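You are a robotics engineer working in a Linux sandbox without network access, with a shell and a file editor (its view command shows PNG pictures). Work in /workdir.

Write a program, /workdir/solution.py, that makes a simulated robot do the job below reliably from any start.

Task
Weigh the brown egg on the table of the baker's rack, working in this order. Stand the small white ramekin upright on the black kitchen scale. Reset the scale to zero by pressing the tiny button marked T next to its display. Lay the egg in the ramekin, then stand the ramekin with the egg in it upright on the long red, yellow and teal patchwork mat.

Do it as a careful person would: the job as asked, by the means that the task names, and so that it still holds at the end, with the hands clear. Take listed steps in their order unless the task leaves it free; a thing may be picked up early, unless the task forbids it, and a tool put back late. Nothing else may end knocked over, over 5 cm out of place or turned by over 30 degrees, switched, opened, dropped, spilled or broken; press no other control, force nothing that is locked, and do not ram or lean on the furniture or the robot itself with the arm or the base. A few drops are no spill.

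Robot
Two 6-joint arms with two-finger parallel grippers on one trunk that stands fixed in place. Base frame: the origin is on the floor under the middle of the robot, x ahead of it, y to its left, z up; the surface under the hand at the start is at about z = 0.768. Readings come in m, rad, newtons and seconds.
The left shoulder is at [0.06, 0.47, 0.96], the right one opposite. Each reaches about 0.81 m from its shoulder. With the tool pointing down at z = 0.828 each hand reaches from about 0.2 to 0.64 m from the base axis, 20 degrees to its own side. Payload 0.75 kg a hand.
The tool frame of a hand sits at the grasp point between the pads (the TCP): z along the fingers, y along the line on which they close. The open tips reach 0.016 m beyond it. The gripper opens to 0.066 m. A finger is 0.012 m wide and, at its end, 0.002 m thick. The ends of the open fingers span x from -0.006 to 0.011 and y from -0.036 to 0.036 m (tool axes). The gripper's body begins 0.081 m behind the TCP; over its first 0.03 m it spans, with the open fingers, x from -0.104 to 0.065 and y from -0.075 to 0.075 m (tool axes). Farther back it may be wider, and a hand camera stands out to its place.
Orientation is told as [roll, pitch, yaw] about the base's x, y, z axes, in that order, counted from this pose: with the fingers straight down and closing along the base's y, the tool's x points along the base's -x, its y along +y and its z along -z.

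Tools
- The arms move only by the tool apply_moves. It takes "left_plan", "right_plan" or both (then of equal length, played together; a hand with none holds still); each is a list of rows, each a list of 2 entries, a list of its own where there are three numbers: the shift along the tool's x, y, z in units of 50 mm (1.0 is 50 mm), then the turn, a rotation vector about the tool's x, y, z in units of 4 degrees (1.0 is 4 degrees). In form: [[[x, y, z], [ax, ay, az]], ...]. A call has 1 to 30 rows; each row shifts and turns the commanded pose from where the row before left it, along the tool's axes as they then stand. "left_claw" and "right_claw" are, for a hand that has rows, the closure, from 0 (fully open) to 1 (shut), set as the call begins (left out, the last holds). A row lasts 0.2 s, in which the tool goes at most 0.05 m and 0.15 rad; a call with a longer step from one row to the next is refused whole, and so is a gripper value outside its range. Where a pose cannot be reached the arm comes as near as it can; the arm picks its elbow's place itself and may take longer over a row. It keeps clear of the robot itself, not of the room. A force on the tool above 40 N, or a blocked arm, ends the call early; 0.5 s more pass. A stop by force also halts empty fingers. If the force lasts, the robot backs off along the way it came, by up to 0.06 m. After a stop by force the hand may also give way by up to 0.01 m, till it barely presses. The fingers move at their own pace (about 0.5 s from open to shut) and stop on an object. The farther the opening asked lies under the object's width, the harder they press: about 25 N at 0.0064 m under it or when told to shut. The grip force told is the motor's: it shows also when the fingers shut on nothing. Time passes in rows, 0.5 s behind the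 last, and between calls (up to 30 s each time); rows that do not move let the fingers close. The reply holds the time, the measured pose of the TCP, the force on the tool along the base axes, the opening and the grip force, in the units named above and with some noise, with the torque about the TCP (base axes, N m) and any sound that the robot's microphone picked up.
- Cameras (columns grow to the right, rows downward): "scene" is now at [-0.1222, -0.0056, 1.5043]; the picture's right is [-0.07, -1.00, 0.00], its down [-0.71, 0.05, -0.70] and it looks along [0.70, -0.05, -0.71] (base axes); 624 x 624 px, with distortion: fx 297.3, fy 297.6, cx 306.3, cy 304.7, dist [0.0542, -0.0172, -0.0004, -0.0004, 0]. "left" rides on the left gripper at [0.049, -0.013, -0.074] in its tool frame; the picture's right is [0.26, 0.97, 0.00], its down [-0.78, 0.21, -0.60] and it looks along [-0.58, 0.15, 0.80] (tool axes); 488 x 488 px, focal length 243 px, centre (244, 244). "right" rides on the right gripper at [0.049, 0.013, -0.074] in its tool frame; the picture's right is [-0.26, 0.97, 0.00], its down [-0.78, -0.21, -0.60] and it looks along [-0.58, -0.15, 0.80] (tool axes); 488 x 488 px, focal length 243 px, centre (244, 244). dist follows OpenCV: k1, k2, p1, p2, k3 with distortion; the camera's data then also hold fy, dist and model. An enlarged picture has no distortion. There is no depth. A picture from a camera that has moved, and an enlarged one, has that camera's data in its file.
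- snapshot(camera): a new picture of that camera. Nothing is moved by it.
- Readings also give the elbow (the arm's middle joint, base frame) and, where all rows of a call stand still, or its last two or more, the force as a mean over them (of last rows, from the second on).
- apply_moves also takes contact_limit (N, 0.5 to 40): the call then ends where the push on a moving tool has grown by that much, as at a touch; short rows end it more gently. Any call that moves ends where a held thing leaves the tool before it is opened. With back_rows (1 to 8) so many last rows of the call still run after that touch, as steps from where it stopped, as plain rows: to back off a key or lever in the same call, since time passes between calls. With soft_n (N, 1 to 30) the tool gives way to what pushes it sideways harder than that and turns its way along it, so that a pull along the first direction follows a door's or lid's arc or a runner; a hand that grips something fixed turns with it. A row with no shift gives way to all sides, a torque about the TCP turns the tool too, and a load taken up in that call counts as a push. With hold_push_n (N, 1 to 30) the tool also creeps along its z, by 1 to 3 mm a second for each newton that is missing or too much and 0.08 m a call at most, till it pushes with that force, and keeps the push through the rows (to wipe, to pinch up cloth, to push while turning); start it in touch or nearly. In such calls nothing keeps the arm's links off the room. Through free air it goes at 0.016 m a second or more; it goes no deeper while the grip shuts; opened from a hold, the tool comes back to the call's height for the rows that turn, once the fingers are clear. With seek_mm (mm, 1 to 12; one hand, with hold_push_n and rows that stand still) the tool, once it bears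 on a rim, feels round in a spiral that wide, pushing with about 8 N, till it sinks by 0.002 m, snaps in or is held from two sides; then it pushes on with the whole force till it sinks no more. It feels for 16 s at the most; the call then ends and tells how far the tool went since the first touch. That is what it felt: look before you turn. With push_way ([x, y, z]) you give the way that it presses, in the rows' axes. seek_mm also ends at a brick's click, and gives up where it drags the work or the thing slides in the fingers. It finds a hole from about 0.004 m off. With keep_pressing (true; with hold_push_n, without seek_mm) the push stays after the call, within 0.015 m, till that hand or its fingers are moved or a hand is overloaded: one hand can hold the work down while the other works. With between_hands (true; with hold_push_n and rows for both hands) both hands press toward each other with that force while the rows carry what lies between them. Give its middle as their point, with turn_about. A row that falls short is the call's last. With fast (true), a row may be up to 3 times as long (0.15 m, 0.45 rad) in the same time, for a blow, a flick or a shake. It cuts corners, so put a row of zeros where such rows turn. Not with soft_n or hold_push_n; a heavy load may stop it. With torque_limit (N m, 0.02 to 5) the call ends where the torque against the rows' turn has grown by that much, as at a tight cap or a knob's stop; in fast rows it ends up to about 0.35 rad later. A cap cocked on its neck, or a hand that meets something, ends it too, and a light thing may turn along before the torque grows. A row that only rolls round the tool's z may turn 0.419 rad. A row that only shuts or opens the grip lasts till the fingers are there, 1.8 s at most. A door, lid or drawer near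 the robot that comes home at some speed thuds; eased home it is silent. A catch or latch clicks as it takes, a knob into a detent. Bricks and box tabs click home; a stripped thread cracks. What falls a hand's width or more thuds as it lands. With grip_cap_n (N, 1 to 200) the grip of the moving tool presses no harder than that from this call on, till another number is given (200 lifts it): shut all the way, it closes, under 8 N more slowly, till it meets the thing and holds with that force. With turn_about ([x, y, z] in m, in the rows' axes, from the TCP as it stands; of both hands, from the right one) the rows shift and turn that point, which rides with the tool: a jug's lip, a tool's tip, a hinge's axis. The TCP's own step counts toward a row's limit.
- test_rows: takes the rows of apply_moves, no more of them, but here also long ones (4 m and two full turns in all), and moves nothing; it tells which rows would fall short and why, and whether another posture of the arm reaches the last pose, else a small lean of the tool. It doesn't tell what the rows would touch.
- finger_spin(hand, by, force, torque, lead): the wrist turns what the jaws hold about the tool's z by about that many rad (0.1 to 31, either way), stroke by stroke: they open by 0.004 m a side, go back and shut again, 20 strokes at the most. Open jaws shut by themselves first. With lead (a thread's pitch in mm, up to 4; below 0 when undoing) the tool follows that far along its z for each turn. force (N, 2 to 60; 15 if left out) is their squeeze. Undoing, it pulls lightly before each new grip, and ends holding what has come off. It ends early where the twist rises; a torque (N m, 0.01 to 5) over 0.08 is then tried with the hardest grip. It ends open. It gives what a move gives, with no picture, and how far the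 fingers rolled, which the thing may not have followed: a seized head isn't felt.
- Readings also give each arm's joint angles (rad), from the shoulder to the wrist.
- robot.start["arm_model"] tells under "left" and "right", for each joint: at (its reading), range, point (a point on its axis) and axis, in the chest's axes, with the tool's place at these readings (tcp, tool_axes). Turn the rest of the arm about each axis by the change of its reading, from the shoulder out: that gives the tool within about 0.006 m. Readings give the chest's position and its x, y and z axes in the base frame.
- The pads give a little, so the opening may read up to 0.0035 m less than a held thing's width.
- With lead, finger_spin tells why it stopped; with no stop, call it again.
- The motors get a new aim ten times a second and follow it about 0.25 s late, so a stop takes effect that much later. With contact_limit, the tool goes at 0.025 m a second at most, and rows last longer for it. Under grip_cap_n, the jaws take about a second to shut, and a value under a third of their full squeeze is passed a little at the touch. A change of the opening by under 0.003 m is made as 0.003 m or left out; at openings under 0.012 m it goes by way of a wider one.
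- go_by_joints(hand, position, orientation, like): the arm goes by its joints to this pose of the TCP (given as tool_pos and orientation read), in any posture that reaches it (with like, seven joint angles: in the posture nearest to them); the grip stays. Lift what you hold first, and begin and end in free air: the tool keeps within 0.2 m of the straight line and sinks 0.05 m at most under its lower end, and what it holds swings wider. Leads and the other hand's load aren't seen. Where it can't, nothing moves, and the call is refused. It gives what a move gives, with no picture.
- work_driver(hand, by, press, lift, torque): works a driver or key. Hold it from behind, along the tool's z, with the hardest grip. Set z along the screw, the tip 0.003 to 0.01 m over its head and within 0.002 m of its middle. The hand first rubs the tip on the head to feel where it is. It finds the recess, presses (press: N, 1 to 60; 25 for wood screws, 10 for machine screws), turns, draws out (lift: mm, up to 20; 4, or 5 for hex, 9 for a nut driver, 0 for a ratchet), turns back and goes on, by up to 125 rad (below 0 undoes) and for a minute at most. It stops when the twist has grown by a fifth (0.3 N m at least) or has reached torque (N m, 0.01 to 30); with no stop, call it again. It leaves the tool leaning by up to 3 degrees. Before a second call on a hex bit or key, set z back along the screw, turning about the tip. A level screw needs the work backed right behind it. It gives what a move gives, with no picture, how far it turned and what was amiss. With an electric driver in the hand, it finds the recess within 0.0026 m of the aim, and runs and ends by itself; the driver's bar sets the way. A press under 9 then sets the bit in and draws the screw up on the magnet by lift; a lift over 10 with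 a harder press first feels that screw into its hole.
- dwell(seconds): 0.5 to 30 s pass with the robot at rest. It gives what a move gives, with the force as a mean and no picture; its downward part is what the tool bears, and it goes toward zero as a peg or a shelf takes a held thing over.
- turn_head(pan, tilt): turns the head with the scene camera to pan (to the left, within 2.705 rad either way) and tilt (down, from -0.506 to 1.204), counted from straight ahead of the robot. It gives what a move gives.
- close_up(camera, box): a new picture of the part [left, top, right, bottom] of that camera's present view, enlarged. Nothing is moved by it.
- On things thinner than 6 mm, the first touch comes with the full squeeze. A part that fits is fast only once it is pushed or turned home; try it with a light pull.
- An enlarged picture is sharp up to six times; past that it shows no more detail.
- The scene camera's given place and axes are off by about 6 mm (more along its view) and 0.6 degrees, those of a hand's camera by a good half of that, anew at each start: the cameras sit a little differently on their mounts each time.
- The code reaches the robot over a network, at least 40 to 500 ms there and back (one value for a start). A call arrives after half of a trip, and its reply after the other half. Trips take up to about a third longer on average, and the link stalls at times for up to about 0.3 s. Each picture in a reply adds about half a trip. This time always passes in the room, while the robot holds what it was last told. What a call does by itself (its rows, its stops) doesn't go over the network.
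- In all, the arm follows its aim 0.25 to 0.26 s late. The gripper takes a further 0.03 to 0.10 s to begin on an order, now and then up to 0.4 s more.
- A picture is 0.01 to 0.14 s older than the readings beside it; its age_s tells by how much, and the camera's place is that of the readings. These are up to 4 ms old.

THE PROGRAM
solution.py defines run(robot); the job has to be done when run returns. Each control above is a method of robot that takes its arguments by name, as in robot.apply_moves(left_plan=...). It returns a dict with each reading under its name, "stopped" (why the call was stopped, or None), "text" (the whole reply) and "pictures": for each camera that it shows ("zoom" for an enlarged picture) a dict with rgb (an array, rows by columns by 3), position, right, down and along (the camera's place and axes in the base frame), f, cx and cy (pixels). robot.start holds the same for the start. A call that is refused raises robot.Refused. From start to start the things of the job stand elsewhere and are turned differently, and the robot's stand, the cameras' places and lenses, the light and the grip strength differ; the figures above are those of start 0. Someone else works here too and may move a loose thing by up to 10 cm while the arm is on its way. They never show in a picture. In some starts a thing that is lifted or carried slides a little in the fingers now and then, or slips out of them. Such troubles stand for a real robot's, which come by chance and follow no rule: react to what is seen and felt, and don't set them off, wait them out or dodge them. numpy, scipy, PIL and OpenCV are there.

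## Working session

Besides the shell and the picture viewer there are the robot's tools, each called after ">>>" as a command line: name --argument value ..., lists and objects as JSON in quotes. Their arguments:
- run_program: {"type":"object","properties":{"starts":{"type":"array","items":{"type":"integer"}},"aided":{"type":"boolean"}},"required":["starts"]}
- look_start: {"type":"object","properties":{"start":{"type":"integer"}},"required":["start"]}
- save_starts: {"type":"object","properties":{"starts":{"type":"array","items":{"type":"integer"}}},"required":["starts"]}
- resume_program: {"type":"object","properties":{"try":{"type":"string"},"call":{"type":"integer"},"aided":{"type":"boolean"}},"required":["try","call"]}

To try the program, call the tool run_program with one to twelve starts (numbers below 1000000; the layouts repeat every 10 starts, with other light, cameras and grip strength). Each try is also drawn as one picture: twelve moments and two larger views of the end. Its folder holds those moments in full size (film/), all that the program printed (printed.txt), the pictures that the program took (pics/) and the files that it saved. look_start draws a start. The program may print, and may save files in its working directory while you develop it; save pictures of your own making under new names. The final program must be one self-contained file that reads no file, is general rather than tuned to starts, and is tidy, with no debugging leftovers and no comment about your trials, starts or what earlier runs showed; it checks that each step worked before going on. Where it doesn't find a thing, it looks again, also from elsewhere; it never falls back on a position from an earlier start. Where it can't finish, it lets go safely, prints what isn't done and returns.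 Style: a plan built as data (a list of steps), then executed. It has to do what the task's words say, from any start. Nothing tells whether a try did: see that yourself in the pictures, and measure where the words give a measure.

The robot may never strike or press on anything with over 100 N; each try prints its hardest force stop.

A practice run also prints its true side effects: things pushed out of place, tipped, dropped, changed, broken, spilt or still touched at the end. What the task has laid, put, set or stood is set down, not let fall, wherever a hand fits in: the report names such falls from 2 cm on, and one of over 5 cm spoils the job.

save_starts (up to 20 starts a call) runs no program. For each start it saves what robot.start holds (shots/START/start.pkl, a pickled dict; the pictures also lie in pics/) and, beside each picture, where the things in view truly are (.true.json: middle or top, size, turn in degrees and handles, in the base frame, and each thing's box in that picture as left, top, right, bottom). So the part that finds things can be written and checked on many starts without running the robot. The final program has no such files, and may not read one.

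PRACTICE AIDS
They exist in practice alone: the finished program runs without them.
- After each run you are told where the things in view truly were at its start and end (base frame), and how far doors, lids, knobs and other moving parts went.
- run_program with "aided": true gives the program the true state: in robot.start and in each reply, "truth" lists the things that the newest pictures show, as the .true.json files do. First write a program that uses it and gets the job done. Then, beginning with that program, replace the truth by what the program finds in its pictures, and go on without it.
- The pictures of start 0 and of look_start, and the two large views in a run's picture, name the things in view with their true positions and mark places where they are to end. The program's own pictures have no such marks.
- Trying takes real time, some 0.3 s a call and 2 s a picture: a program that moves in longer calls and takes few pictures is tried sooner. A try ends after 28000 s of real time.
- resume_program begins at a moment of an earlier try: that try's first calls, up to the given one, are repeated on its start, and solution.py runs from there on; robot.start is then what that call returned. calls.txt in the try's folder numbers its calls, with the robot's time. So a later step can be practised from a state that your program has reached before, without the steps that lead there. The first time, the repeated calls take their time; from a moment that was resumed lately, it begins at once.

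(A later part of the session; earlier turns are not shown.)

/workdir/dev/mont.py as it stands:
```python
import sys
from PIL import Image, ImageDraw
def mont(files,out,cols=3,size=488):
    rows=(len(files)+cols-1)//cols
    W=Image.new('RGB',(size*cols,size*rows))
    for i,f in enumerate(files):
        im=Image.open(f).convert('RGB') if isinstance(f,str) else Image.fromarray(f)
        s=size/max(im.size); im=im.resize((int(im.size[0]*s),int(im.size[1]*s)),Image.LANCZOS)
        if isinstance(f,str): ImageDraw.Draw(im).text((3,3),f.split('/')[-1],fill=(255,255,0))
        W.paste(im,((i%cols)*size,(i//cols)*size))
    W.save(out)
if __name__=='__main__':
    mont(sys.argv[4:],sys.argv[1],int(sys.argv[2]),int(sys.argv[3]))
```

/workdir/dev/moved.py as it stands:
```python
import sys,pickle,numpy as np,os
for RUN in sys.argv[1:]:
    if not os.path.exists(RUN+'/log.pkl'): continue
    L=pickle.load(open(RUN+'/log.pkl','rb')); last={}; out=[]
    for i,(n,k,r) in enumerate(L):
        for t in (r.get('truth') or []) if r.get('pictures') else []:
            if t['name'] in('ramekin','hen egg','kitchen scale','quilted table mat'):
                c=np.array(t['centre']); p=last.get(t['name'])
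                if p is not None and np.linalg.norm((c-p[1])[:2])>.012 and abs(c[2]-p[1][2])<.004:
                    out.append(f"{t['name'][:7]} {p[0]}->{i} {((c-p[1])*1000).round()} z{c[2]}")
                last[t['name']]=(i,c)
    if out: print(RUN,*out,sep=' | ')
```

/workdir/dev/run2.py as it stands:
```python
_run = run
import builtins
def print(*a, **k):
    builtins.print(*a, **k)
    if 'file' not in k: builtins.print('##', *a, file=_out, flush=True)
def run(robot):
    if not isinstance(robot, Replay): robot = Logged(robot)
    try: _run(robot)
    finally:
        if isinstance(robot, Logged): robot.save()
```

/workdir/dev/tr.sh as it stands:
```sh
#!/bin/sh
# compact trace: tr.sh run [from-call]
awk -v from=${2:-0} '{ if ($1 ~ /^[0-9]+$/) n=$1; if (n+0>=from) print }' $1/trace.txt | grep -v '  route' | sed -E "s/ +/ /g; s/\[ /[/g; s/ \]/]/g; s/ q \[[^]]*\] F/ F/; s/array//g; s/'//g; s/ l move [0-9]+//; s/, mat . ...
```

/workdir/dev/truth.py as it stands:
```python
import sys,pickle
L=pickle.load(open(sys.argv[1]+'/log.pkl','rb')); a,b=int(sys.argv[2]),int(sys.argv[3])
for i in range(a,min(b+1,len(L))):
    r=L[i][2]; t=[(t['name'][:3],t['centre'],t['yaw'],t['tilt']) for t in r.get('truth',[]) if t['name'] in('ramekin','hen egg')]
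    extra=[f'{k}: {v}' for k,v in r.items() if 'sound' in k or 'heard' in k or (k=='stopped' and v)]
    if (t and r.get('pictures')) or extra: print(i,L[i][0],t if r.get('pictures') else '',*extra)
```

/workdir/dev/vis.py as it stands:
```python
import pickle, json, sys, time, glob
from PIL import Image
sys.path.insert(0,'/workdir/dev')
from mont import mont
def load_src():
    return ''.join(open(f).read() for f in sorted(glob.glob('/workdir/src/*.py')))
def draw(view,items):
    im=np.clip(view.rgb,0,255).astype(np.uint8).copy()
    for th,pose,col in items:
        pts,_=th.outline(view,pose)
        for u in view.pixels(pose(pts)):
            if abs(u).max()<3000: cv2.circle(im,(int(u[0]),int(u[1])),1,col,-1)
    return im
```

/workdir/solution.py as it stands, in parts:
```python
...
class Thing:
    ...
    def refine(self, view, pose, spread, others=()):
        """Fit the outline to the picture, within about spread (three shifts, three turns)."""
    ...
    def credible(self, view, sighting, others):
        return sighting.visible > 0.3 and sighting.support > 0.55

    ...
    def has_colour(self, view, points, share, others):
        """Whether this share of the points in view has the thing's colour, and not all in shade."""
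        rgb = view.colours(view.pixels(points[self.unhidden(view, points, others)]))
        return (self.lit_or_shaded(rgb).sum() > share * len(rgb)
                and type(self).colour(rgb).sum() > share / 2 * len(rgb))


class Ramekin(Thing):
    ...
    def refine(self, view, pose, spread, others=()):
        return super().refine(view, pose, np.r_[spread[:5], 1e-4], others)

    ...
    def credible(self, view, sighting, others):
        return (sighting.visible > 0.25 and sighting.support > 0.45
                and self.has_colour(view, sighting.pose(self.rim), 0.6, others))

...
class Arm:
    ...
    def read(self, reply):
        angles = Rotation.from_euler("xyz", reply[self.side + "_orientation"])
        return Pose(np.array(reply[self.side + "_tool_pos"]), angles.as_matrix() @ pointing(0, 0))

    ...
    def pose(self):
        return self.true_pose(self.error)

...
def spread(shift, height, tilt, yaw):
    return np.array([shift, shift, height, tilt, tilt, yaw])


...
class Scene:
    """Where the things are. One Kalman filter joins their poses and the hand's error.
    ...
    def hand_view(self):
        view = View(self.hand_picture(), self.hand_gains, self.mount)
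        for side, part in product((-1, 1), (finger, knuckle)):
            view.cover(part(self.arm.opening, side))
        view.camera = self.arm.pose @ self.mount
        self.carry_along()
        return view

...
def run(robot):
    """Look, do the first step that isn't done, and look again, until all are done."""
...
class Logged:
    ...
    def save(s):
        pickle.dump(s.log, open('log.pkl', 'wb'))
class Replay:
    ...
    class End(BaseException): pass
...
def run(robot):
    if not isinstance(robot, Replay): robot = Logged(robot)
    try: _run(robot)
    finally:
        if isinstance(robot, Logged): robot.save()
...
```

```bash
cd /workdir; cat dev/trace.py dev/corrupt.py dev/run2.py > dev/cur.py; ./build.sh dev/cur.py; cat dev/log.py; sed -n 170,198p src/2_vision.py; dev/tr.sh runs/028_start89 70 220 | head -50
```

```text
# ---- development only
import pickle, time
class Logged:
    def __init__(s, robot):
        s._r = robot; s.start = robot.start; s.Refused = robot.Refused; s.log = [('start', None, robot.start)]
    def __getattr__(s, name):
        def call(**k):
            r = getattr(s._r, name)(**k); s.log.append((name, k, r)); return r
        return call
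    def save(s):
        pickle.dump(s.log, open('log.pkl', 'wb'))
class Replay:
    class Refused(Exception): pass
    class End(BaseException): pass
    def __init__(s, run):
        s.log = pickle.load(open(run + '/log.pkl', 'rb')); s.start = s.log[0][2]; s.i = 0
    def __getattr__(s, name):
        def call(**k):
            s.i += 1
            if s.i >= len(s.log) or s.log[s.i][0] != name: raise Replay.End(f'{s.i} {name}')
            return s.log[s.i][2]
        return call
    def edges(self, view, pose, reach, others=()):
        """The matched edges, the share of the outline that is in view, and how many points that is."""
        points, normals = self.outline(view, pose)
        clear = self.unhidden(view, pose(points), others)
        pixels, found = find_edges(view, view.pixels(pose(points)), normals, reach, self.lit_or_shaded)
        keep = clear & found
        return Edges(points[keep], pixels[keep], normals[keep]), clear.mean(), clear.sum()

    def refine(self, view, pose, spread, others=()):
        """Fit the outline to the picture, within about spread (three shifts, three turns)."""
        first = max(1.5 * self.band * view.f / view.depth(pose.p), 4)
        change = np.zeros(6)
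        for reach in np.geomspace(first, 2.5, 5):
            edges, _, _ = self.edges(view, pose.nudged(change), reach, others)
            if len(edges.points) < 10:
                return Sighting(pose, 0, 0)
            change, _ = robust_fit(lambda values: edges.misses(view, pose.nudged(values)), change,
                                   np.diag(1 / np.square(spread)), max(reach / 3, self.blur))
        return self.judge(view, pose.nudged(change), others)

    def judge(self, view, pose, others=()):
        edges, visible, count = self.edges(view, pose, 2 * self.blur + 1, others)
        agreement = np.exp(-0.5 * (edges.misses(view, pose) / self.blur) ** 2).sum()
        return Sighting(pose, visible, agreement / max(count, 1))

    def likeness(self, view, model, places):
        """For each place, how well the picture there matches the outline that the model pose has."""
        points, normals = self.outline(view, model)
        anchor = model(self.middle)
70 [698.4 70.7 816.2] miss [-0.4 0.4 -5.2] F [10.2, -8.6, -5.4] w 0.0551
71 [698.4 70.7 816.2] miss [0.3 1.1 -1.6] F [5.1, -4.5, -2.6] w 0.0551
72 look 0.1s [egg [702.4 70.1 804.5] y-101 t12] e [-1. 0.1 -0.2 2.1 0.8 2.6] [17.9 -20.1 -2.4] (([6.3, 0.1, 9.8]), np.float64(-0.7))
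 choose 0.5s c4.5 az -125 tilt 22 q [-0.57, 1.12, 0.81, -0.44, 1.13, 1.73]
73 [517.4 68.9 814.5] miss [0.6 1.2 2.] F [-14.4, 7.7, -3.1] w 0.0551
74 [517.4 68.9 800.5] miss [1.5 0.4 3.2] F [8.0, -6.4, 2.3] w 0.0551
75 [518.9 69.3 803.7] miss [-0.5 1.1 -0.8] F [-9.2, 3.9, -2.1] w 0.0659
76 [518.9 69.3 833.7] miss [-0.1 0.5 -0.4] F [-10.6, 6.3, -3.1] w 0.0659
 choose 1.1s c5.8 az -19 tilt 50 q [-0.82, 0.9, 1.51, 1.69, 0.38, -2.13]
77 [480.5 84.1 855.1] miss [1.5 -1.1 0.8] F [3.9, -4.8, -1.6] w 0.0659
78 look 0.3s [ramekin [547.8 194.7 788.] y35 t0, egg [520.6 83.4 791.] y159 t29] e [-0.7 0. 0. 0.5 1.4 1.3] [17.9 -19.3 -2.3] 
 choose 1.0s c6.7 az -14 tilt 45 q [-0.82, 0.88, 1.47, 1.35, 0.39, -1.81]
79 [516.3 84.5 823.3] miss [-0.4 -0.4 -1.5] F [0.6, -1.3, -1.3] w 0.0659
80 look 0.2s [egg [521.1 83.1 790.7] y159 t30] e [-0.8 -0. 0. 0.6 1.5 1.3] [17.6 -18.8 -1.8] 
81 [516.8 84.1 797.9] miss [2.7 -2. 5.3] F [2.6, -0.9, -0.3] w 0.0659
82 [516.8 84.1 797.9] miss [2.9 -1.1 6.1] F [2.9, -2.6, 0.1] w 0.0659
83 [516.8 84.1 797.9] miss [2.3 -1.8 5.8] F [6.0, -5.4, 1.0] w 0.0659
84 [516.8 84.1 797.9] miss [2.4 -1.5 5.6] F [4.1, -2.7, 0.8] w 0.0659
85 [516.8 84.1 797.9] miss [2.2 -1.2 5.6] F [-1.7, 0.2, 4.8] w 0.0659
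## Trouble: the hand doesnt get to its place
86 [519. 82.9 833.6] miss [-1.2 1.3 -6.6] F [2.4, -2.2, -2.5] w 0.0659
87 [473.1 121.6 833.6] miss [-1.7 1.2 -5.2] F [-2.0, 1.3, -0.2] w 0.0659
88 [250. 330. 990.] miss [-0.5 0.5 -3.7] F [-3.2, 4.0, -0.2] w 0.0659
 filled False 0.005
92 survey 2.9s [scale [437.8 219.4 788.] y0 t0, ramekin [546.2 219.2 788.] y35 t0, egg [511.8 105. 791.2] y159 t0
93 zero? True
## Next: lay the egg in the ramekin
 choose 0.7s c21.7 az -111 tilt 5 q [-0.63, 1.08, 0.85, -0.1, 1.17, 1.31]
94 [512.6 107.1 865.2] miss [-1.3 -0.8 1.7] F [-9.0, 6.5, -3.6] w 0.0659
95 look 0.2s [scale [437.7 213.9 788.] y1 t0, egg [513.6 103.6 791.] y156 t0] e [-0.7 0.1 0.2 3.5 2.5 1.4] [13.2 -5.6 -2.4] 
 choose 0.7s c22.8 az -106 tilt 10 q [-0.62, 1.1, 0.8, -0.24, 1.14, 1.26]
96 [513.5 103.2 825.] miss [1.2 -0.6 1.7] F [-9.3, 6.0, -1.5] w 0.0659
97 look 0.1s [egg [514.1 102.7 791.] y156 t3] e [-0.6 0.1 0.2 3.3 2. 1.3] [10.9 -2.5 -1.6] 
98 [514. 102.3 800.] miss [1.9 -0.8 -0.7] F [12.2, -8.5, -2.1] w 0.0659
99 [514. 102.3 800.] miss [-0.1 0.9 -3.7] F [16.6, -12.1, -2.1] w 0.0659
100 [514. 102.3 800.] miss [1. -0.2 1.8] F [5.1, -4.3, -1.1] w 0.0659
101 [514. 102.3 800.] miss [-0.2 0. -1.] F [-7.7, 5.8, -2.2] w 0.0659
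102 look 0.1s [egg [514.4 102.2 791.] y157 t3] e [-0.6 0.1 0.2 3.3 1.3 1.4] [8.4 -1.2 -0.7] 
103 grip 10 0.0559 8.4
104 [513.5 102.8 814.9] miss [-0.5 0.7 -1.4] F [-7.4, 5.1, -2.9] w 0.0559
105 look 0.1s [egg [513.6 102.5 804.7] y159 t6] e [-0.6 0.1 0.2 3.3 1.3 1.4] [8.4 -1.2 -0.7] (([2.4, 0.3, 9.1]), np.float64(-6.7))
 choose 0.7s c3.4 az 51 tilt 6 q [-0.75, 1.13, 0.74, -0.15, 1.17, -1.65]
106 [473.8 56.7 812.] miss [-1. -0.1 -1.2] F [13.7, -12.7, -1.6] w 0.0551
107 [473.8 56.7 798.] miss [0.9 -0.9 5.1] F [-5.8, 5.2, -1.0] w 0.0548
108 [474.7 55.8 803.1] miss [-0.3 -0.3 0.3] F [8.2, -8.4, -1.6] w 0.0659
109 [474.7 55.8 833.1] miss [-0.6 0.6 1.9] F [-0.5, 0.2, -0.7] w 0.0659
 choose 1.1s c9.4 az -38 tilt 5 q [-0.79, 1.13, 0.73, -0.04, 1.16, -0.17]
110 [470.4 55. 875.1] miss [-0.3 1.6 -1.4] F [-3.7, 3.3, -3.3] w 0.0659
111 look 0.2s [egg [472.3 51.7 791.4] y-48 t15] e [-0.5 0.2 0.3 3.8 1.5 1.3] [9. -0.8 -0.9] 
 choose 1.3s c9.7 az -41 tilt 5 q [-0.8, 1.14, 0.73, -0.06, 1.16, -0.12]
```

>>> run_program --starts '[82,83,85]' --aided true

```text
start 82: the program ran to its end; ended at 316 s after 150 calls; force stops 0; side effects: none; picture: runs/032_start82/film.png
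truly, at the start (base frame, m): ramekin middle [0.357, 0.011, 0.787], turned -163.0 degrees; kitchen scale pan top [0.488, 0.16, 0.788], turned -90.0 degrees; kitchen scale tare button middle [0.384, 0.105, 0.789], slid to -0.0 (shut 0.0, open 0.002); hen egg middle [0.494, 0.013, 0.791], turned -23.0 degrees; quilted table mat middle [0.431, -0.283, 0.773], its own corners [[0.502, -0.524, 0.773], [0.501, -0.048, 0.773], [0.363, -0.042, 0.773], [0.364, -0.519, 0.773]], 100% lying open; kitchen scale middle [0.47, 0.16, 0.779], turned -90.0 degrees; bread box door middle [0.564, -0.265, 0.882], turned to -0.0 degrees (shut 0.0, open 92.0); blue canning jar middle [0.615, -0.3, 1.181], turned 90.0 degrees; bread box middle [0.689, -0.265, 0.884], turned -90.0 degrees
truly, at the end (base frame, m): ramekin middle [0.434, -0.126, 0.793], turned 161.0 degrees; kitchen scale pan top [0.488, 0.16, 0.788], turned -90.0 degrees; kitchen scale tare button middle [0.384, 0.105, 0.789], slid to -0.0 (shut 0.0, open 0.002); hen egg middle [0.435, -0.127, 0.806], turned -127.0 degrees; quilted table mat middle [0.431, -0.283, 0.773], its own corners [[0.502, -0.524, 0.773], [0.501, -0.048, 0.773], [0.363, -0.042, 0.773], [0.364, -0.519, 0.773]], 100% lying open; kitchen scale middle [0.47, 0.16, 0.779], turned -90.0 degrees; bread box door middle [0.564, -0.265, 0.882], turned to -0.0 degrees (shut 0.0, open 92.0); microwave stop button middle [0.501, 0.611, 1.068], slid to -0.0 (shut 0.0, open 0.002); microwave start button middle [0.539, 0.583, 1.068], slid to -0.0 (shut 0.0, open 0.002); blue canning jar middle [0.615, -0.3, 1.181], turned 90.0 degrees; microwave timer dial middle [0.513, 0.586, 1.15], turned to 0.0 degrees (shut 0.0, open 270.0)
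truly, parts that move: kitchen scale tare button slides from 0 (shut) to 2 (open) mm: -0 at the start, -0 to 2 on the way, -0 at the end; bread box door turns from 0 (shut) to 92 (open) degrees: -0 at the start, -0 to -0 on the way, -0 at the end; microwave stop button slides from 0 (shut) to 2 (open) mm: -0 at the start, -0 to -0 on the way, -0 at the end; microwave start button slides from 0 (shut) to 2 (open) mm: -0 at the start, -0 to -0 on the way, -0 at the end; microwave timer dial turns from 0 (shut) to 270 (open) degrees: 0 at the start, 0 to 0 on the way, 0 at the end
Next: stand the ramekin on the scale
CORRUPT ['ramekin'] [70.9 -6.3  0. ]
Trouble: the ramekin isn't where it was
Next: stand the ramekin on the scale
CORRUPT ['scale'] [31.9 24.1  0. ]
Next: reset the scale to zero
CORRUPT ['scale', 'ramekin'] [19.8 33.6  0. ]
Trouble: the scale isn't where it was
Next: reset the scale to zero
Next: lay the egg in the ramekin
CORRUPT ['egg'] [58.  -9.5  0. ]
Trouble: the egg isn't where it was
Next: lay the egg in the ramekin
CORRUPT ['scale', 'ramekin'] [64.3 51.9  0. ]
Trouble: the ramekin isn't where it was
Next: lay the egg in the ramekin
Next: stand the ramekin with the egg on the mat
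CORRUPT ['mat'] [-28.5  35.3   0. ]
All steps are done.

start 83: the program ran to its end; ended at 339 s after 155 calls; force stops 0; side effects: none; picture: runs/032_start83/film.png
truly, at the start (base frame, m): ramekin middle [0.408, 0.065, 0.787], turned 20.0 degrees; kitchen scale pan top [0.488, 0.21, 0.788], turned -90.0 degrees; kitchen scale tare button middle [0.384, 0.155, 0.789], slid to -0.0 (shut 0.0, open 0.002); hen egg middle [0.568, 0.052, 0.791], turned -59.0 degrees; quilted table mat middle [0.431, -0.233, 0.773], its own corners [[0.502, -0.474, 0.773], [0.501, 0.002, 0.773], [0.363, 0.008, 0.773], [0.364, -0.469, 0.773]], 100% lying open; bread box door middle [0.564, -0.215, 0.882], turned to -0.0 degrees (shut 0.0, open 92.0); blue canning jar middle [0.615, -0.25, 1.181], turned 90.0 degrees; kitchen scale middle [0.47, 0.21, 0.779], turned -90.0 degrees; bread box middle [0.689, -0.215, 0.884], turned -90.0 degrees; mug middle [0.752, -0.095, 1.172], turned 165.0 degrees
truly, at the end (base frame, m): ramekin middle [0.423, -0.068, 0.793], turned 38.0 degrees; kitchen scale pan top [0.488, 0.21, 0.788], turned -90.0 degrees; hen egg middle [0.423, -0.069, 0.806], turned -30.0 degrees; quilted table mat middle [0.431, -0.233, 0.773], its own corners [[0.502, -0.474, 0.773], [0.501, 0.002, 0.773], [0.363, 0.008, 0.773], [0.364, -0.469, 0.773]], 100% lying open; kitchen scale middle [0.47, 0.21, 0.779], turned -90.0 degrees; bread box door middle [0.564, -0.215, 0.882], turned to -0.0 degrees (shut 0.0, open 92.0); microwave stop button middle [0.501, 0.661, 1.068], slid to -0.0 (shut 0.0, open 0.002); microwave start button middle [0.539, 0.633, 1.068], slid to -0.0 (shut 0.0, open 0.002); blue canning jar middle [0.615, -0.25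, 1.181], turned 90.0 degrees; microwave timer dial middle [0.513, 0.636, 1.15], turned to 0.0 degrees (shut 0.0, open 270.0)
truly, parts that move: kitchen scale tare button slides from 0 (shut) to 2 (open) mm: -0 at the start, -0 to 2 on the way, -0 at the end; bread box door turns from 0 (shut) to 92 (open) degrees: -0 at the start, -0 to -0 on the way, -0 at the end; microwave timer dial turns from 0 (shut) to 270 (open) degrees: 0 at the start, 0 to 0 on the way, 0 at the end; microwave stop button slides from 0 (shut) to 2 (open) mm: -0 at the start, -0 to -0 on the way, -0 at the end; microwave start button slides from 0 (shut) to 2 (open) mm: -0 at the start, -0 to -0 on the way, -0 at the end
Next: stand the ramekin on the scale
CORRUPT ['ramekin'] [ 23.8 -12.1   0. ]
CORRUPT ['scale'] [82.7  3.4  0. ]
Trouble: there is no way to stand the ramekin on the scale
Next: stand the ramekin on the scale
Next: reset the scale to zero
CORRUPT ['scale', 'ramekin'] [45.1 25.8  0. ]
Trouble: the scale isn't where it was
Next: reset the scale to zero
Next: lay the egg in the ramekin
CORRUPT ['egg'] [28.2 15.5  0. ]
CORRUPT ['scale', 'ramekin'] [69.6  3.5  0. ]
Trouble: the ramekin has left the scale
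Next: lay the egg in the ramekin
Next: stand the ramekin with the egg on the mat
CORRUPT ['mat'] [-19.9  26.4   0. ]
All steps are done.

start 85: the program ran to its end; ended at 305 s after 161 calls; force stops 0; side effects: none; picture: runs/032_start85/film.png
truly, at the start (base frame, m): ramekin middle [0.358, 0.011, 0.787], turned -65.0 degrees; kitchen scale pan top [0.438, 0.16, 0.788], turned -90.0 degrees; kitchen scale tare button middle [0.334, 0.105, 0.789], slid to -0.0 (shut 0.0, open 0.002); hen egg middle [0.6, 0.011, 0.791], turned -33.0 degrees; quilted table mat middle [0.381, -0.283, 0.773], its own corners [[0.452, -0.524, 0.773], [0.451, -0.048, 0.773], [0.313, -0.042, 0.773], [0.314, -0.519, 0.773]], 100% lying open; bread box door middle [0.514, -0.265, 0.882], turned to -0.0 degrees (shut 0.0, open 92.0); blue canning jar middle [0.565, -0.3, 1.181], turned 90.0 degrees; bread box middle [0.639, -0.265, 0.884], turned -90.0 degrees; kitchen scale middle [0.42, 0.16, 0.779], turned -90.0 degrees; mug middle [0.702, -0.145, 1.172], turned 165.0 degrees; mug middle [0.704, -0.311, 1.172], turned 150.0 degrees; mug middle [0.702, 0.185, 1.172], turned -165.0 degrees; mug middle [0.701, 0.02, 1.172], turned 180.0 degrees
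truly, at the end (base frame, m): ramekin middle [0.384, -0.108, 0.793], turned -9.0 degrees; kitchen scale pan top [0.438, 0.162, 0.788], turned -91.0 degrees; kitchen scale tare button middle [0.334, 0.109, 0.789], slid to -0.0 (shut 0.0, open 0.002); hen egg middle [0.384, -0.109, 0.806], turned -13.0 degrees; quilted table mat middle [0.381, -0.283, 0.773], its own corners [[0.452, -0.524, 0.773], [0.451, -0.048, 0.773], [0.313, -0.042, 0.773], [0.314, -0.519, 0.773]], 100% lying open; kitchen scale middle [0.42, 0.163, 0.779], turned -91.0 degrees; bread box door middle [0.514, -0.265, 0.882], turned to -0.0 degrees (shut 0.0, open 92.0); microwave stop button middle [0.451, 0.611, 1.068], slid to -0.0 (shut 0.0, open 0.002); microwave start button middle [0.489, 0.583, 1.068], slid to -0.0 (shut 0.0, open 0.002); blue canning jar middle [0.565, -0.3, 1.181], turned 90.0 degrees; microwave timer dial middle [0.463, 0.586, 1.15], turned to 0.0 degrees (shut 0.0, open 270.0); microwave door middle [0.284, 0.747, 1.152], turned to 0.0 degrees (shut 0.0, open 100.0); air fryer timer dial middle [0.328, 0.732, 0.815], turned to 0.0 degrees (shut 0.0, open 240.0)
truly, parts that move: kitchen scale tare button slides from 0 (shut) to 2 (open) mm: -0 at the start, -0 to 2 on the way, -0 at the end; bread box door turns from 0 (shut) to 92 (open) degrees: -0 at the start, -0 to -0 on the way, -0 at the end; microwave stop button slides from 0 (shut) to 2 (open) mm: -0 at the start, -0 to -0 on the way, -0 at the end; microwave start button slides from 0 (shut) to 2 (open) mm: -0 at the start, -0 to -0 on the way, -0 at the end; microwave timer dial turns from 0 (shut) to 270 (open) degrees: 0 at the start, 0 to 0 on the way, 0 at the end; air fryer timer dial turns from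 0 (shut) to 240 (open) degrees: 0 at the start, 0 to 0 on the way, 0 at the end; microwave door turns from 0 (shut) to 100 (open) degrees: 0 at the start, 0 to 0 on the way, 0 at the end
Next: stand the ramekin on the scale
CORRUPT ['ramekin'] [49.6 16.1  0. ]
Trouble: the ramekin isn't where it was
Next: stand the ramekin on the scale
CORRUPT ['scale'] [14.5 25.6  0. ]
Next: reset the scale to zero
CORRUPT ['scale', 'ramekin'] [89.5 15.9  0. ]
Trouble: the scale isn't where it was
Next: reset the scale to zero
Next: lay the egg in the ramekin
CORRUPT ['egg'] [35. -8.  0.]
Trouble: the egg isn't where it was
Next: lay the egg in the ramekin
CORRUPT ['scale', 'ramekin'] [10.8 75.1  0. ]
Trouble: the ramekin isn't where it was
Next: lay the egg in the ramekin
Next: stand the ramekin with the egg on the mat
CORRUPT ['mat'] [-55.2 -37.9   0. ]
All steps are done.
```

```bash
cd /workdir; grep -h "hangs?" runs/032_*/trace.txt; dev/tr.sh runs/032_start85 20 200 | grep -v "choose" | head -120; python3 dev/moved.py runs/032_start85
```

```text
144 hangs? False
149 hangs? False
155 hangs? None
20 [250. 330. 990.] miss [-0.4 -1.3 0.5] F [-0.9, -0.3, 0.8] w 0.0659
 filled False -0.001
24 survey 1.2s [scale [340. 156.7 788.] y-0 t0, ramekin [362.5 7.6 770.] y0 t0, egg [603.2 6.2 791.2] y-31 t0
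## Next: stand the ramekin on the scale
25 [330.1 13.7 877.3] miss [-0.7 0. -1.1] F [-0.5, 0.5, -2.9] w 0.0659
26 look 0.1s [ramekin [362.2 7.7 770.] y-0 t0] e [0. 0.2 0.1 0.4 0. 0.] [3.4 -0.7 -1.1] 
27 [330.3 5.1 835.1] miss [0.7 -0.2 1.1] F [-3.0, 5.0, -1.9] w 0.0321
28 look 0.1s [ramekin [362.1 7.8 770.] y-0 t0] e [0. 0.1 0.1 0.2 0.5 0.5] [5.1 -1.8 -1.3] 
29 [330.2 5.3 827.1] miss [0.3 -0.1 -0.3] F [2.9, -4.3, -2.8] w 0.0321
30 [330.2 5.3 803.1] miss [-0.7 0. -0.3] F [-6.4, 8.7, -2.4] w 0.0321
31 grip 200 0.0064 32.6
32 [329.6 5.2 817.1] miss [-0.9 0.5 -1.9] F [-1.9, 2.6, -3.1] w 0.0064
33 look 0.1s [ramekin [358.4 8.1 782.4] y0 t3] e [0. 0.1 0.1 0.2 0.5 0.5] [5.1 -1.8 -1.3] (([8.2, 29.3, 31.7]), np.float64(18.2))
## CORRUPT [scale] [14.5 25.6 0.]
34 [452.2 154.9 836.3] miss [1. -0.2 1.8] F [2.9, -2.4, -1.8] w 0.0064
35 check scale [340.3 160.4 788.] y-1 t0
36 look 0.1s [ramekin [460.8 181.2 803.5] y66 t1] e [0. 0.1 0.1 0.2 0.5 0.5] [5.1 -1.8 -1.3] (([8. , 29.2, 32.1]), np.float64(18.3))
37 [436.4 131.8 836.3] miss [0.6 -0.9 -1.] F [1.9, -2.8, -1.7] w 0.0064
38 check scale [340.3 160.4 788.] y-1 t0
39 look 0.1s [ramekin [445.4 156.9 801.2] y63 t0] e [0. 0.1 0.1 0.2 0.5 0.5] [5.1 -1.8 -1.3] (([8. , 29.1, 32.]), np.float64(18.2))
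40 [436.4 131.8 830.3] miss [0. -0.3 0.1] F [-2.3, 2.4, -2.4] w 0.0064
41 [436.4 131.8 818.3] miss [0.7 -1.7 3.7] F [-0.2, 0.6, 1.0] w 0.0064
42 [437.1 130.1 821.9] miss [0.6 -0.6 0.5] F [4.8, -4.7, -1.4] w 0.0265
43 [437.1 130.1 851.9] miss [-0.8 -0.5 -0.] F [0.6, -0.5, -2.1] w 0.0265
44 [250. 330. 990.] miss [0.4 0.4 -0.5] F [-3.6, 4.7, -2.1] w 0.0265
 filled False 0.003
47 survey 1.3s [scale [340.3 160.4 788.] y-1 t0, ramekin [446. 156.1 788.] y62 t0, egg [603.2 6.2 791.2] y-31 t0
## Next: reset the scale to zero
## CORRUPT [scale, ramekin] [89.5 15.9 0.]
48 [425.9 123.9 881.9] miss [-0.2 -0.7 -0.6] F [4.0, -3.3, 0.0] w 0.0659
49 look 0.2s [egg [602.1 8.1 791.3] y161 t5] e [-0.1 0.1 0.1 0. 0.5 1.6] [7.5 -2.7 -1.2] 
## Trouble: the scale isnt where it was
50 [250. 330. 990.] miss [-0.9 -0.4 0.9] F [0.4, 1.9, 1.8] w 0.0659
 filled False 0.003
54 survey 1.7s [scale [340.4 160.5 788.] y-1 t0, ramekin [448.6 154.9 788.] y62 t0, egg [603.2 6.2 791.2] y-31 t0
## Next: reset the scale to zero
55 [340.5 103.9 882.] miss [-0.3 -0.6 -1.5] F [-3.3, 3.6, -3.6] w 0.0659
56 look 0.2s [scale [342.7 158.6 788.] y-1 t0, ramekin [448.9 153.4 788.] y62 t0, egg [599.3 9.7 791.3] y-37 t5] e [-0.1 0.2 0.1 -0.3 0.8 2.3] [12.8 -2.2 -1.2] 
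57 [343.2 102.1 827.] miss [1. -0.7 0.4] F [8.2, -11.9, 0.4] w 0.05
58 look 0.2s [scale [342.4 158.8 788.] y-1 t0, egg [600. 9.3 791.3] y-36 t9] e [-0.1 0.2 0.3 -0.1 0.5 2.1] [11.5 -2.9 0.4] 
59 grip 200 0.0 24.4
60 [342.9 102.2 813.] miss [0.2 1.3 -0.8] F [-3.7, 5.4, -2.8] w 0.0
61 [342.9 102.2 813.] miss [-0.4 -0. 0.] F [-1.9, 2.8, -2.6] w 0.0
62 [342.9 102.2 796.] miss [-0.1 -0.1 6.4] F [-1.8, 3.7, 8.2] w 0.0
63 [342.9 102.2 832.] miss [-0.7 0.6 1.2] F [-2.9, 2.7, -3.4] w 0.0
64 [250. 330. 990.] miss [0.8 -0.7 0.2] F [0.9, -1.3, 2.2] w 0.0
 filled False 0.003
67 survey 1.5s [scale [342.4 158.8 788.] y-1 t0, ramekin [448.9 153.7 788.] y62 t0, egg [603.2 6.2 791.2] y-31 t0
68 zero? True
## Next: lay the egg in the ramekin
## CORRUPT [egg] [35. -8. 0.]
70 [600.5 20.7 855.7] miss [0.1 1.3 0.2] F [-3.1, 3.2, -1.2] w 0.0659
71 look 0.2s [egg [603.8 8.7 791.3] y-34 t13] e [-0.1 0.2 0.3 -0.1 0.6 2.1] [11.5 -3. 0.4] 
## Trouble: the egg isnt where it was
73 [250. 330. 990.] miss [-0.4 -0.7 -0.2] F [-0.5, -1.5, 3.0] w 0.0659
 filled False 0.002
77 survey 1.3s [scale [342.5 158.8 788.] y-1 t0, ramekin [448.9 153.7 788.] y62 t0, egg [603.2 6.2 791.2] y-31 t0
78 zero? True
## Next: lay the egg in the ramekin
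80 [563.4 23.3 855.1] miss [-0.7 -1.6 -1.2] F [-2.8, 3.6, -2.2] w 0.0659
81 look 0.1s [egg [602.4 7. 791.2] y-33 t7] e [-0.2 0.3 0.3 -0.1 0.6 2.1] [14. -4.7 0.5] 
82 [598.4 8.9 823.5] miss [-0.9 0.5 0.8] F [-8.4, 8.3, -0.2] w 0.0659
83 look 0.1s [egg [602.9 7.2 791.1] y-33 t9] e [-0.3 0.2 0.1 -0.3 1.4 1.9] [12. -4.2 0.7] 
84 [598.9 9.1 798.4] miss [1. -0.3 2.3] F [10.0, -10.3, -2.7] w 0.0659
85 [598.9 9.1 798.4] miss [0.1 -0.2 -0.1] F [-3.8, 4.7, -1.6] w 0.0659
86 look 0.1s [egg [603.1 7.2 791.1] y-33 t10] e [-0.3 0.1 0.1 -0.1 1.4 2.] [11.2 -4.1 0.9] 
87 grip 10 0.0421 8.1
88 [599.7 10.1 814.5] miss [-0.4 0.6 -5.8] F [5.8, -7.0, -3.9] w 0.0421
89 [599.7 10.1 814.5] miss [-0.3 1.3 -4.4] F [5.6, -6.8, -5.3] w 0.0421
90 [599.7 10.1 814.5] miss [1.1 -0.3 0.8] F [6.1, -5.8, -3.4] w 0.0421
91 look 0.0s [egg [605.3 7.1 805.9] y-31 t10] e [-0.3 0.1 0.1 -0.1 1.4 2.] [11.2 -4.1 0.9] (([2.8, -1. , 9.7]), np.float64(-4.7))
## CORRUPT [scale, ramekin] [10.8 75.1 0.]
92 [461.6 229.4 871.6] miss [0.6 0.6 0.6] F [8.2, -5.7, -0.3] w 0.0421
93 look 0.1s [egg [459.9 229.2 862.7] y-7 t30] e [-0.3 0.1 0.1 -0.1 1.4 2.] [11.2 -4.1 0.9] (([3. , -0.9, 9.5]), np.float64(-4.8))
94 look 1.3s [egg [459.8 229.2 862.6] y-7 t29] e [-0.3 0.1 0.1 -0.1 1.4 2.] [11.2 -4.1 0.9] (([2.9, -0.9, 9.5]), np.float64(-4.8))
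## Trouble: the ramekin isnt where it was
95 grip 10 0.0421 8.3
96 [599.6 10.3 813.9] miss [-1.3 -0.1 0.3] F [-13.8, 13.5, -0.3] w 0.0421
97 [598.3 10.2 798.] miss [0.5 -1. 2.] F [10.5, -10.6, -2.2] w 0.0421
98 [598.7 9.2 800.] miss [-1.1 1. -0.9] F [-10.7, 11.6, -0.2] w 0.0491
99 [598.7 9.2 830.] miss [-1.7 0.7 -4.1] F [15.6, -18.4, -4.7] w 0.0491
100 [597. 9.9 856.] miss [-1.1 0.9 -0.5] F [-4.4, 4.9, -2.0] w 0.0491
101 [551.4 49. 856.] miss [0.6 0.9 -1.9] F [-3.9, 3.5, -3.4] w 0.0491
103 [250. 330. 990.] miss [0. -0.5 0.1] F [-0.5, 3.5, 0.9] w 0.0491
 filled False 0.002
107 survey 0.9s [scale [340.4 160.5 788.] y-1 t0, ramekin [448.5 155. 788.] y62 t0, egg [602.2 6. 791.2] y-33 t10
108 zero? True
## Next: lay the egg in the ramekin
110 [580.2 38.1 857.9] miss [-0.5 -0.2 0.2] F [12.2, -7.8, -1.6] w 0.0659
111 look 0.1s [egg [602.9 6. 791.2] y-33 t8] e [-0.4 0.1 0.1 -0.1 1.8 2.] [8.6 -4.2 0.8] 
112 [600.9 8.9 822.6] miss [-1.2 0.7 -0.5] F [-7.9, 5.8, 0.8] w 0.0659
113 look 0.1s [egg [603.5 5.9 791.2] y-33 t6] e [-0.4 0.2 -0. -0.2 1.4 2.1] [6. -3.3 0.6] 
114 [601.4 8.8 797.6] miss [-0.8 -1.1 -0.1] F [-7.8, 3.5, -0.5] w 0.0659
115 look 0.1s [egg [603.5 5.8 791.2] y-33 t5] e [-0.4 0.1 -0. -0.3 1.4 2.1] [5.9 -3.1 0.6] 
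116 grip 10 0.0433 8.3
117 [600.8 7.8 812.2] miss [-0.8 1.6 -6.2] F [-6.6, 3.5, -2.7] w 0.0433
118 [600.8 7.8 812.2] miss [0.4 0.2 -1.5] F [1.6, -1.7, -3.0] w 0.0433
119 look 0.0s [egg [602.8 6.6 802.6] y-38 t7] e [-0.4 0.1 -0. -0.3 1.4 2.1] [5.9 -3.1 0.6] (([5. , -0.1, 6.5]), np.float64(-3.6))
120 [452. 153.5 872.] miss [1.3 0.5 -0.3] F [-2.9, 2.8, -3.6] w 0.0433
121 look 0.1s [egg [451.7 155.3 862.3] y5 t41, ramekin [445.3 153.2 788.] y62 t0] e [-0.4 0.1 -0. 0.3 0.5 1.8] [4.3 -2.8 -2.2] (([5.1, 0.5, 6.6]), np.float64(-3.3))
122 [448.6 151.2 862.] miss [0.7 0.4 -2.1] F [4.0, -3.6, -2.4] w 0.0433
123 [448.6 151.2 862.] miss [-0.6 -0. -0.3] F [-1.1, 0.6, -3.6] w 0.0433
124 look 0.1s [egg [445.4 153. 854.3] y6 t41, ramekin [445.4 153.2 788.] y62 t0] e [-0.4 0.1 -0. 0.4 0.5 1.9] [4.3 -2.8 -2.3] (([5.1, 0.6, 6.6]), np.float64(-3.7))
125 [448.7 151.2 840.] miss [0.7 -1.2 0.6] F [4.7, -2.5, -1.9] w 0.0433
126 look 0.2s [egg [445.5 151.1 833.2] y6 t42, ramekin [447.3 151.5 788.] y62 t0] e [-0.5 0.6 0.4 0.6 -0.5 1.3] [3.9 -3.7 3.8] (([5.8, 0.3, 6.4]), np.float64(-3.1))
127 [449.5 149. 840.5] miss [-0.8 -0.1 0.2] F [-0.1, 0.0, -2.5] w 0.0503
128 [449.5 149. 854.5] miss [0.9 -1.3 2.] F [5.4, -6.1, -1.3] w 0.0503
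129 [450.4 147.6 856.4] miss [0.5 0.6 0.1] F [-1.3, 0.4, -1.8] w 0.0603
130 [449.5 149. 870.5] miss [-0.3 0.4 1.2] F [-7.0, 5.7, -4.0] w 0.0603
131 [250. 330. 990.] miss [0.3 0.3 1.5] F [-4.3, 2.9, -2.4] w 0.0603
 filled True 0.203
134 survey 0.5s [scale [340.4 160.5 788.] y-1 t0, ramekin [447.3 151.5 788.] y62 t0, egg [447.3 151.5 820.] y6 t42
135 zero? False
## Next: stand the ramekin with the egg on the mat
136 [449.4 191.1 897.7] miss [-1.1 0.4 -3.5] F [-2.3, 0.1, -4.1] w 0.0659
137 look 0.1s [ramekin [447. 151.9 788.] y62 t0] e [-0.5 0.6 0.5 0.6 -0.4 1.1] [4.1 -3.7 2.7] 
138 [465.4 178.1 859.4] miss [-0.9 0.7 -2.] F [-1.6, 0.2, -4.4] w 0.0213
139 look 0.1s [ramekin [446.7 152. 788.] y62 t0] e [-0.5 0.5 0.5 0.6 -0.3 1.] [4.3 -3.7 2.6] 
140 [465.1 178.3 844.4] miss [0.1 0.1 -0.1] F [3.4, -2.9, -1.6] w 0.0213
141 [465.1 178.3 827.4] miss [0.3 0.2 1.2] F [-5.3, 3.6, -2.9] w 0.0213
runs/032_start85 | ramekin 36->38 [-15. -24.  -2.] z0.819
```

```bash
cd /workdir; dev/tr.sh runs/032_start85 141 220 | head -40; python3 dev/truth.py runs/032_start85 118 158 | cut -c1-200; cat dev/looks.py
```

```text
141 [465.1 178.3 827.4] miss [0.3 0.2 1.2] F [-5.3, 3.6, -2.9] w 0.0213
142 grip 200 0.0088 33.0
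143 [465.4 178.4 842.7] miss [-0.6 0.6 -0.4] F [-4.6, 3.0, -3.7] w 0.0088
144 look 0.0s [ramekin [447.3 154.8 801.] y62 t0] e [-0.5 0.5 0.5 0.6 -0.3 1.] [4.3 -3.7 2.6] (([17.2, -29.9, 37.9]), np.float64(26.3))
## CORRUPT [mat] [-55.2 -37.9 0.]
 choose 0.1s c4.1 az -52 tilt 25 q [-1.15, 1.22, 0.56, 0.12, 0.93, -0.33]
145 [351.9 -131.4 830.6] miss [0.5 -0.2 2.9] F [4.7, -10.4, -0.2] w 0.0088
146 check mat [380.4 -282.1 775.] y90 t0
147 look 0.0s [ramekin [330.8 -153.1 792.4] y50 t1] e [-0.5 0.5 0.5 0.6 -0.3 1.] [4.3 -3.7 2.6] (([17.1, -30. , 38.1]), np.float64(26.5))
 choose 0.1s c2.4 az -46 tilt 25 q [-1.05, 1.16, 0.67, 0.13, 0.88, -0.34]
148 [402.8 -90.9 830.8] miss [-2. 1.1 -4.9] F [-0.6, 0.0, -5.4] w 0.0088
149 check mat [380.4 -282.1 775.] y90 t0
150 look 0.1s [ramekin [380.3 -111.3 784.2] y56 t0] e [-0.5 0.5 0.5 0.6 -0.3 1.] [4.3 -3.7 2.6] (([17.1, -30. , 38.4]), np.float64(26.5))
 choose 0.1s c2.4 az -46 tilt 25 q [-1.05, 1.16, 0.68, 0.12, 0.87, -0.34]
151 [402.8 -90.7 824.9] miss [-1.3 1. 0.4] F [-7.1, 13.2, -3.2] w 0.0088
152 [402.8 -90.7 812.9] miss [0.5 -0.8 1.9] F [9.4, -17.2, -1.6] w 0.0088
153 [404.7 -90.1 814.8] miss [-0.8 -1.2 -0.1] F [7.0, -12.5, -2.3] w 0.0158
154 [404.7 -90.1 832.8] miss [-0.4 0.1 1.9] F [-8.6, 14.8, -3.7] w 0.0158
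155 hangs? None
156 [404.7 -90.1 844.8] miss [-0.4 -0.2 -0.3] F [5.7, -8.5, -1.4] w 0.0158
158 [250. 330. 990.] miss [0.5 -0.9 1.6] F [-0.1, 1.6, 1.6] w 0.0158
 filled True 0.184
161 survey 0.5s [scale [340.4 160.5 788.] y-1 t0, ramekin [382.2 -113. 775.] y56 t0, egg [382.2 -113. 807.] y-1 t42
## All steps are done.
119 snapshot [('ram', [0.443, 0.159, 0.805], -3.0, 0), ('hen', [0.606, 0.012, 0.802], -39.0, 25)]
121 snapshot [('ram', [0.443, 0.159, 0.805], -3.0, 0), ('hen', [0.453, 0.161, 0.862], 0.0, 49)]
124 snapshot [('ram', [0.443, 0.159, 0.805], -3.0, 0), ('hen', [0.446, 0.158, 0.854], 0.0, 50)]
126 snapshot [('ram', [0.446, 0.158, 0.805], -4.0, 0), ('hen', [0.447, 0.157, 0.832], -2.0, 48)]
132 close_up [('ram', [0.445, 0.158, 0.805], -4.0, 0), ('hen', [0.446, 0.157, 0.82], 0.0, 48)]
133 close_up [('ram', [0.445, 0.158, 0.805], -4.0, 0), ('hen', [0.446, 0.157, 0.82], 0.0, 48)]
134 close_up [('ram', [0.445, 0.158, 0.805], -4.0, 0), ('hen', [0.446, 0.157, 0.82], 0.0, 48)]
135 close_up [('ram', [0.445, 0.158, 0.805], -4.0, 0), ('hen', [0.446, 0.157, 0.82], 0.0, 48)]
137 snapshot [('ram', [0.445, 0.158, 0.805], -4.0, 0), ('hen', [0.446, 0.157, 0.82], 0.0, 48)]
139 snapshot [('ram', [0.445, 0.158, 0.805], -4.0, 0), ('hen', [0.446, 0.157, 0.82], 0.0, 48)]
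144 snapshot [('ram', [0.446, 0.161, 0.819], -7.0, 0), ('hen', [0.447, 0.16, 0.832], -11.0, 49)]
146 close_up [('ram', [0.331, -0.145, 0.813], -19.0, 0), ('hen', [0.331, -0.146, 0.826], -23.0, 49)]
147 snapshot [('ram', [0.331, -0.145, 0.813], -19.0, 0), ('hen', [0.331, -0.146, 0.826], -23.0, 49)]
149 close_up [('ram', [0.38, -0.104, 0.804], -14.0, 1), ('hen', [0.381, -0.105, 0.817], -17.0, 49)]
150 snapshot [('ram', [0.38, -0.104, 0.804], -14.0, 1), ('hen', [0.381, -0.105, 0.817], -17.0, 49)]
155 snapshot [('ram', [0.384, -0.108, 0.793], -9.0, 0), ('hen', [0.384, -0.109, 0.806], -13.0, 49)]
# usage: looks.py run out.png cols size call... : replay, and draw the beliefs after the looks at these calls
import sys
exec(open('/workdir/dev/vis.py').read())
RUN,OUT,COLS,SIZE=sys.argv[1:5]; CALLS=[int(a) for a in sys.argv[5:]]
exec(open(RUN+'/solution.py').read().replace("open('trace.txt', 'w')","open('/tmp/trace.txt','w')"))
print=lambda *a,**k: None
ims=[]; _hv=Scene.hand_view; _lk=Scene.look
def hv(s):
    s._v=_hv(s); return s._v
def lk(s,*a):
    r=_lk(s,*a)
    if s.robot.i in CALLS:
        v=s._v; v.camera=s.arm.pose@s.mount
        im=draw(v,[(t,t.pose,(0,255,0) if t in r else (255,0,255)) for t in s.things if t.pose and v.depth(t.pose.p)>0.02])
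        cv2.putText(im,str(s.robot.i),(5,20),0,.7,(255,255,0),2)
        f=f'/tmp/l{len(ims)}.png'; Image.fromarray(im).save(f); ims.append(f)
        if s.robot.i==max(CALLS): raise Replay.End()
    return r
Scene.hand_view=hv; Scene.look=lk
try: run(Replay(RUN))
except Replay.End: pass
import subprocess; subprocess.run(['python3','/workdir/dev/mont.py',OUT,COLS,SIZE]+ims)
```

```bash
cd /workdir; cat > t.py <<'EOF'
import sys
exec(open('/workdir/dev/vis.py').read())
RUNS=sys.argv[1:]
ims=[]
for RUN in RUNS:
    exec(open(RUN+'/solution.py').read().replace("open('trace.txt', 'w')","open('/tmp/trace.txt','w')"))
    import builtins
    P=builtins.print
    print=lambda *a,**k: None
    def hangs(self, thing, stand):
        view, loose = self.hand_view(), spread(0.008, 0.008, 0.15, 0.15)
        ss = [thing.refine(view, pose, loose) for pose in (stand, self.arm.pose @ self.grip)]
        for s in ss: P(RUN, (s.pose.p-stand.p)*1000, round(s.visible,2), round(s.support,2), thing.credible(view,s,()), thing.has_colour(view, s.pose(thing.rim), 0.6, ()))
        im=draw(view,[(thing,ss[0].pose,(0,255,0)),(thing,ss[1].pose,(255,0,255))])
        f=f'/tmp/l{len(ims)}.png'; Image.fromarray(im).save(f); ims.append(f)
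        raise Replay.End()
    Scene.hangs=hangs
    try: run(Replay(RUN))
    except Replay.End: pass
import subprocess; subprocess.run(['python3','/workdir/dev/mont.py','m0.png','3','488']+ims)
EOF
python3 t.py runs/032_start82 runs/032_start83 runs/032_start85
```

```text
runs/032_start82 [ 3.8 -1.3 -1.2] 0.92 0.47 True True
runs/032_start82 [ 3.1 -0.6  8.1] 0.83 0.23 False False
runs/032_start83 [-2.9 -2.7  0.4] 0.89 0.46 True True
runs/032_start83 [-0.5 -4.3 10.2] 0.75 0.19 False True
runs/032_start85 [2.  2.8 5.9] 0.68 0.35 False True
runs/032_start85 [ 1.4 -2.5  5.9] 0.69 0.29 False True
```

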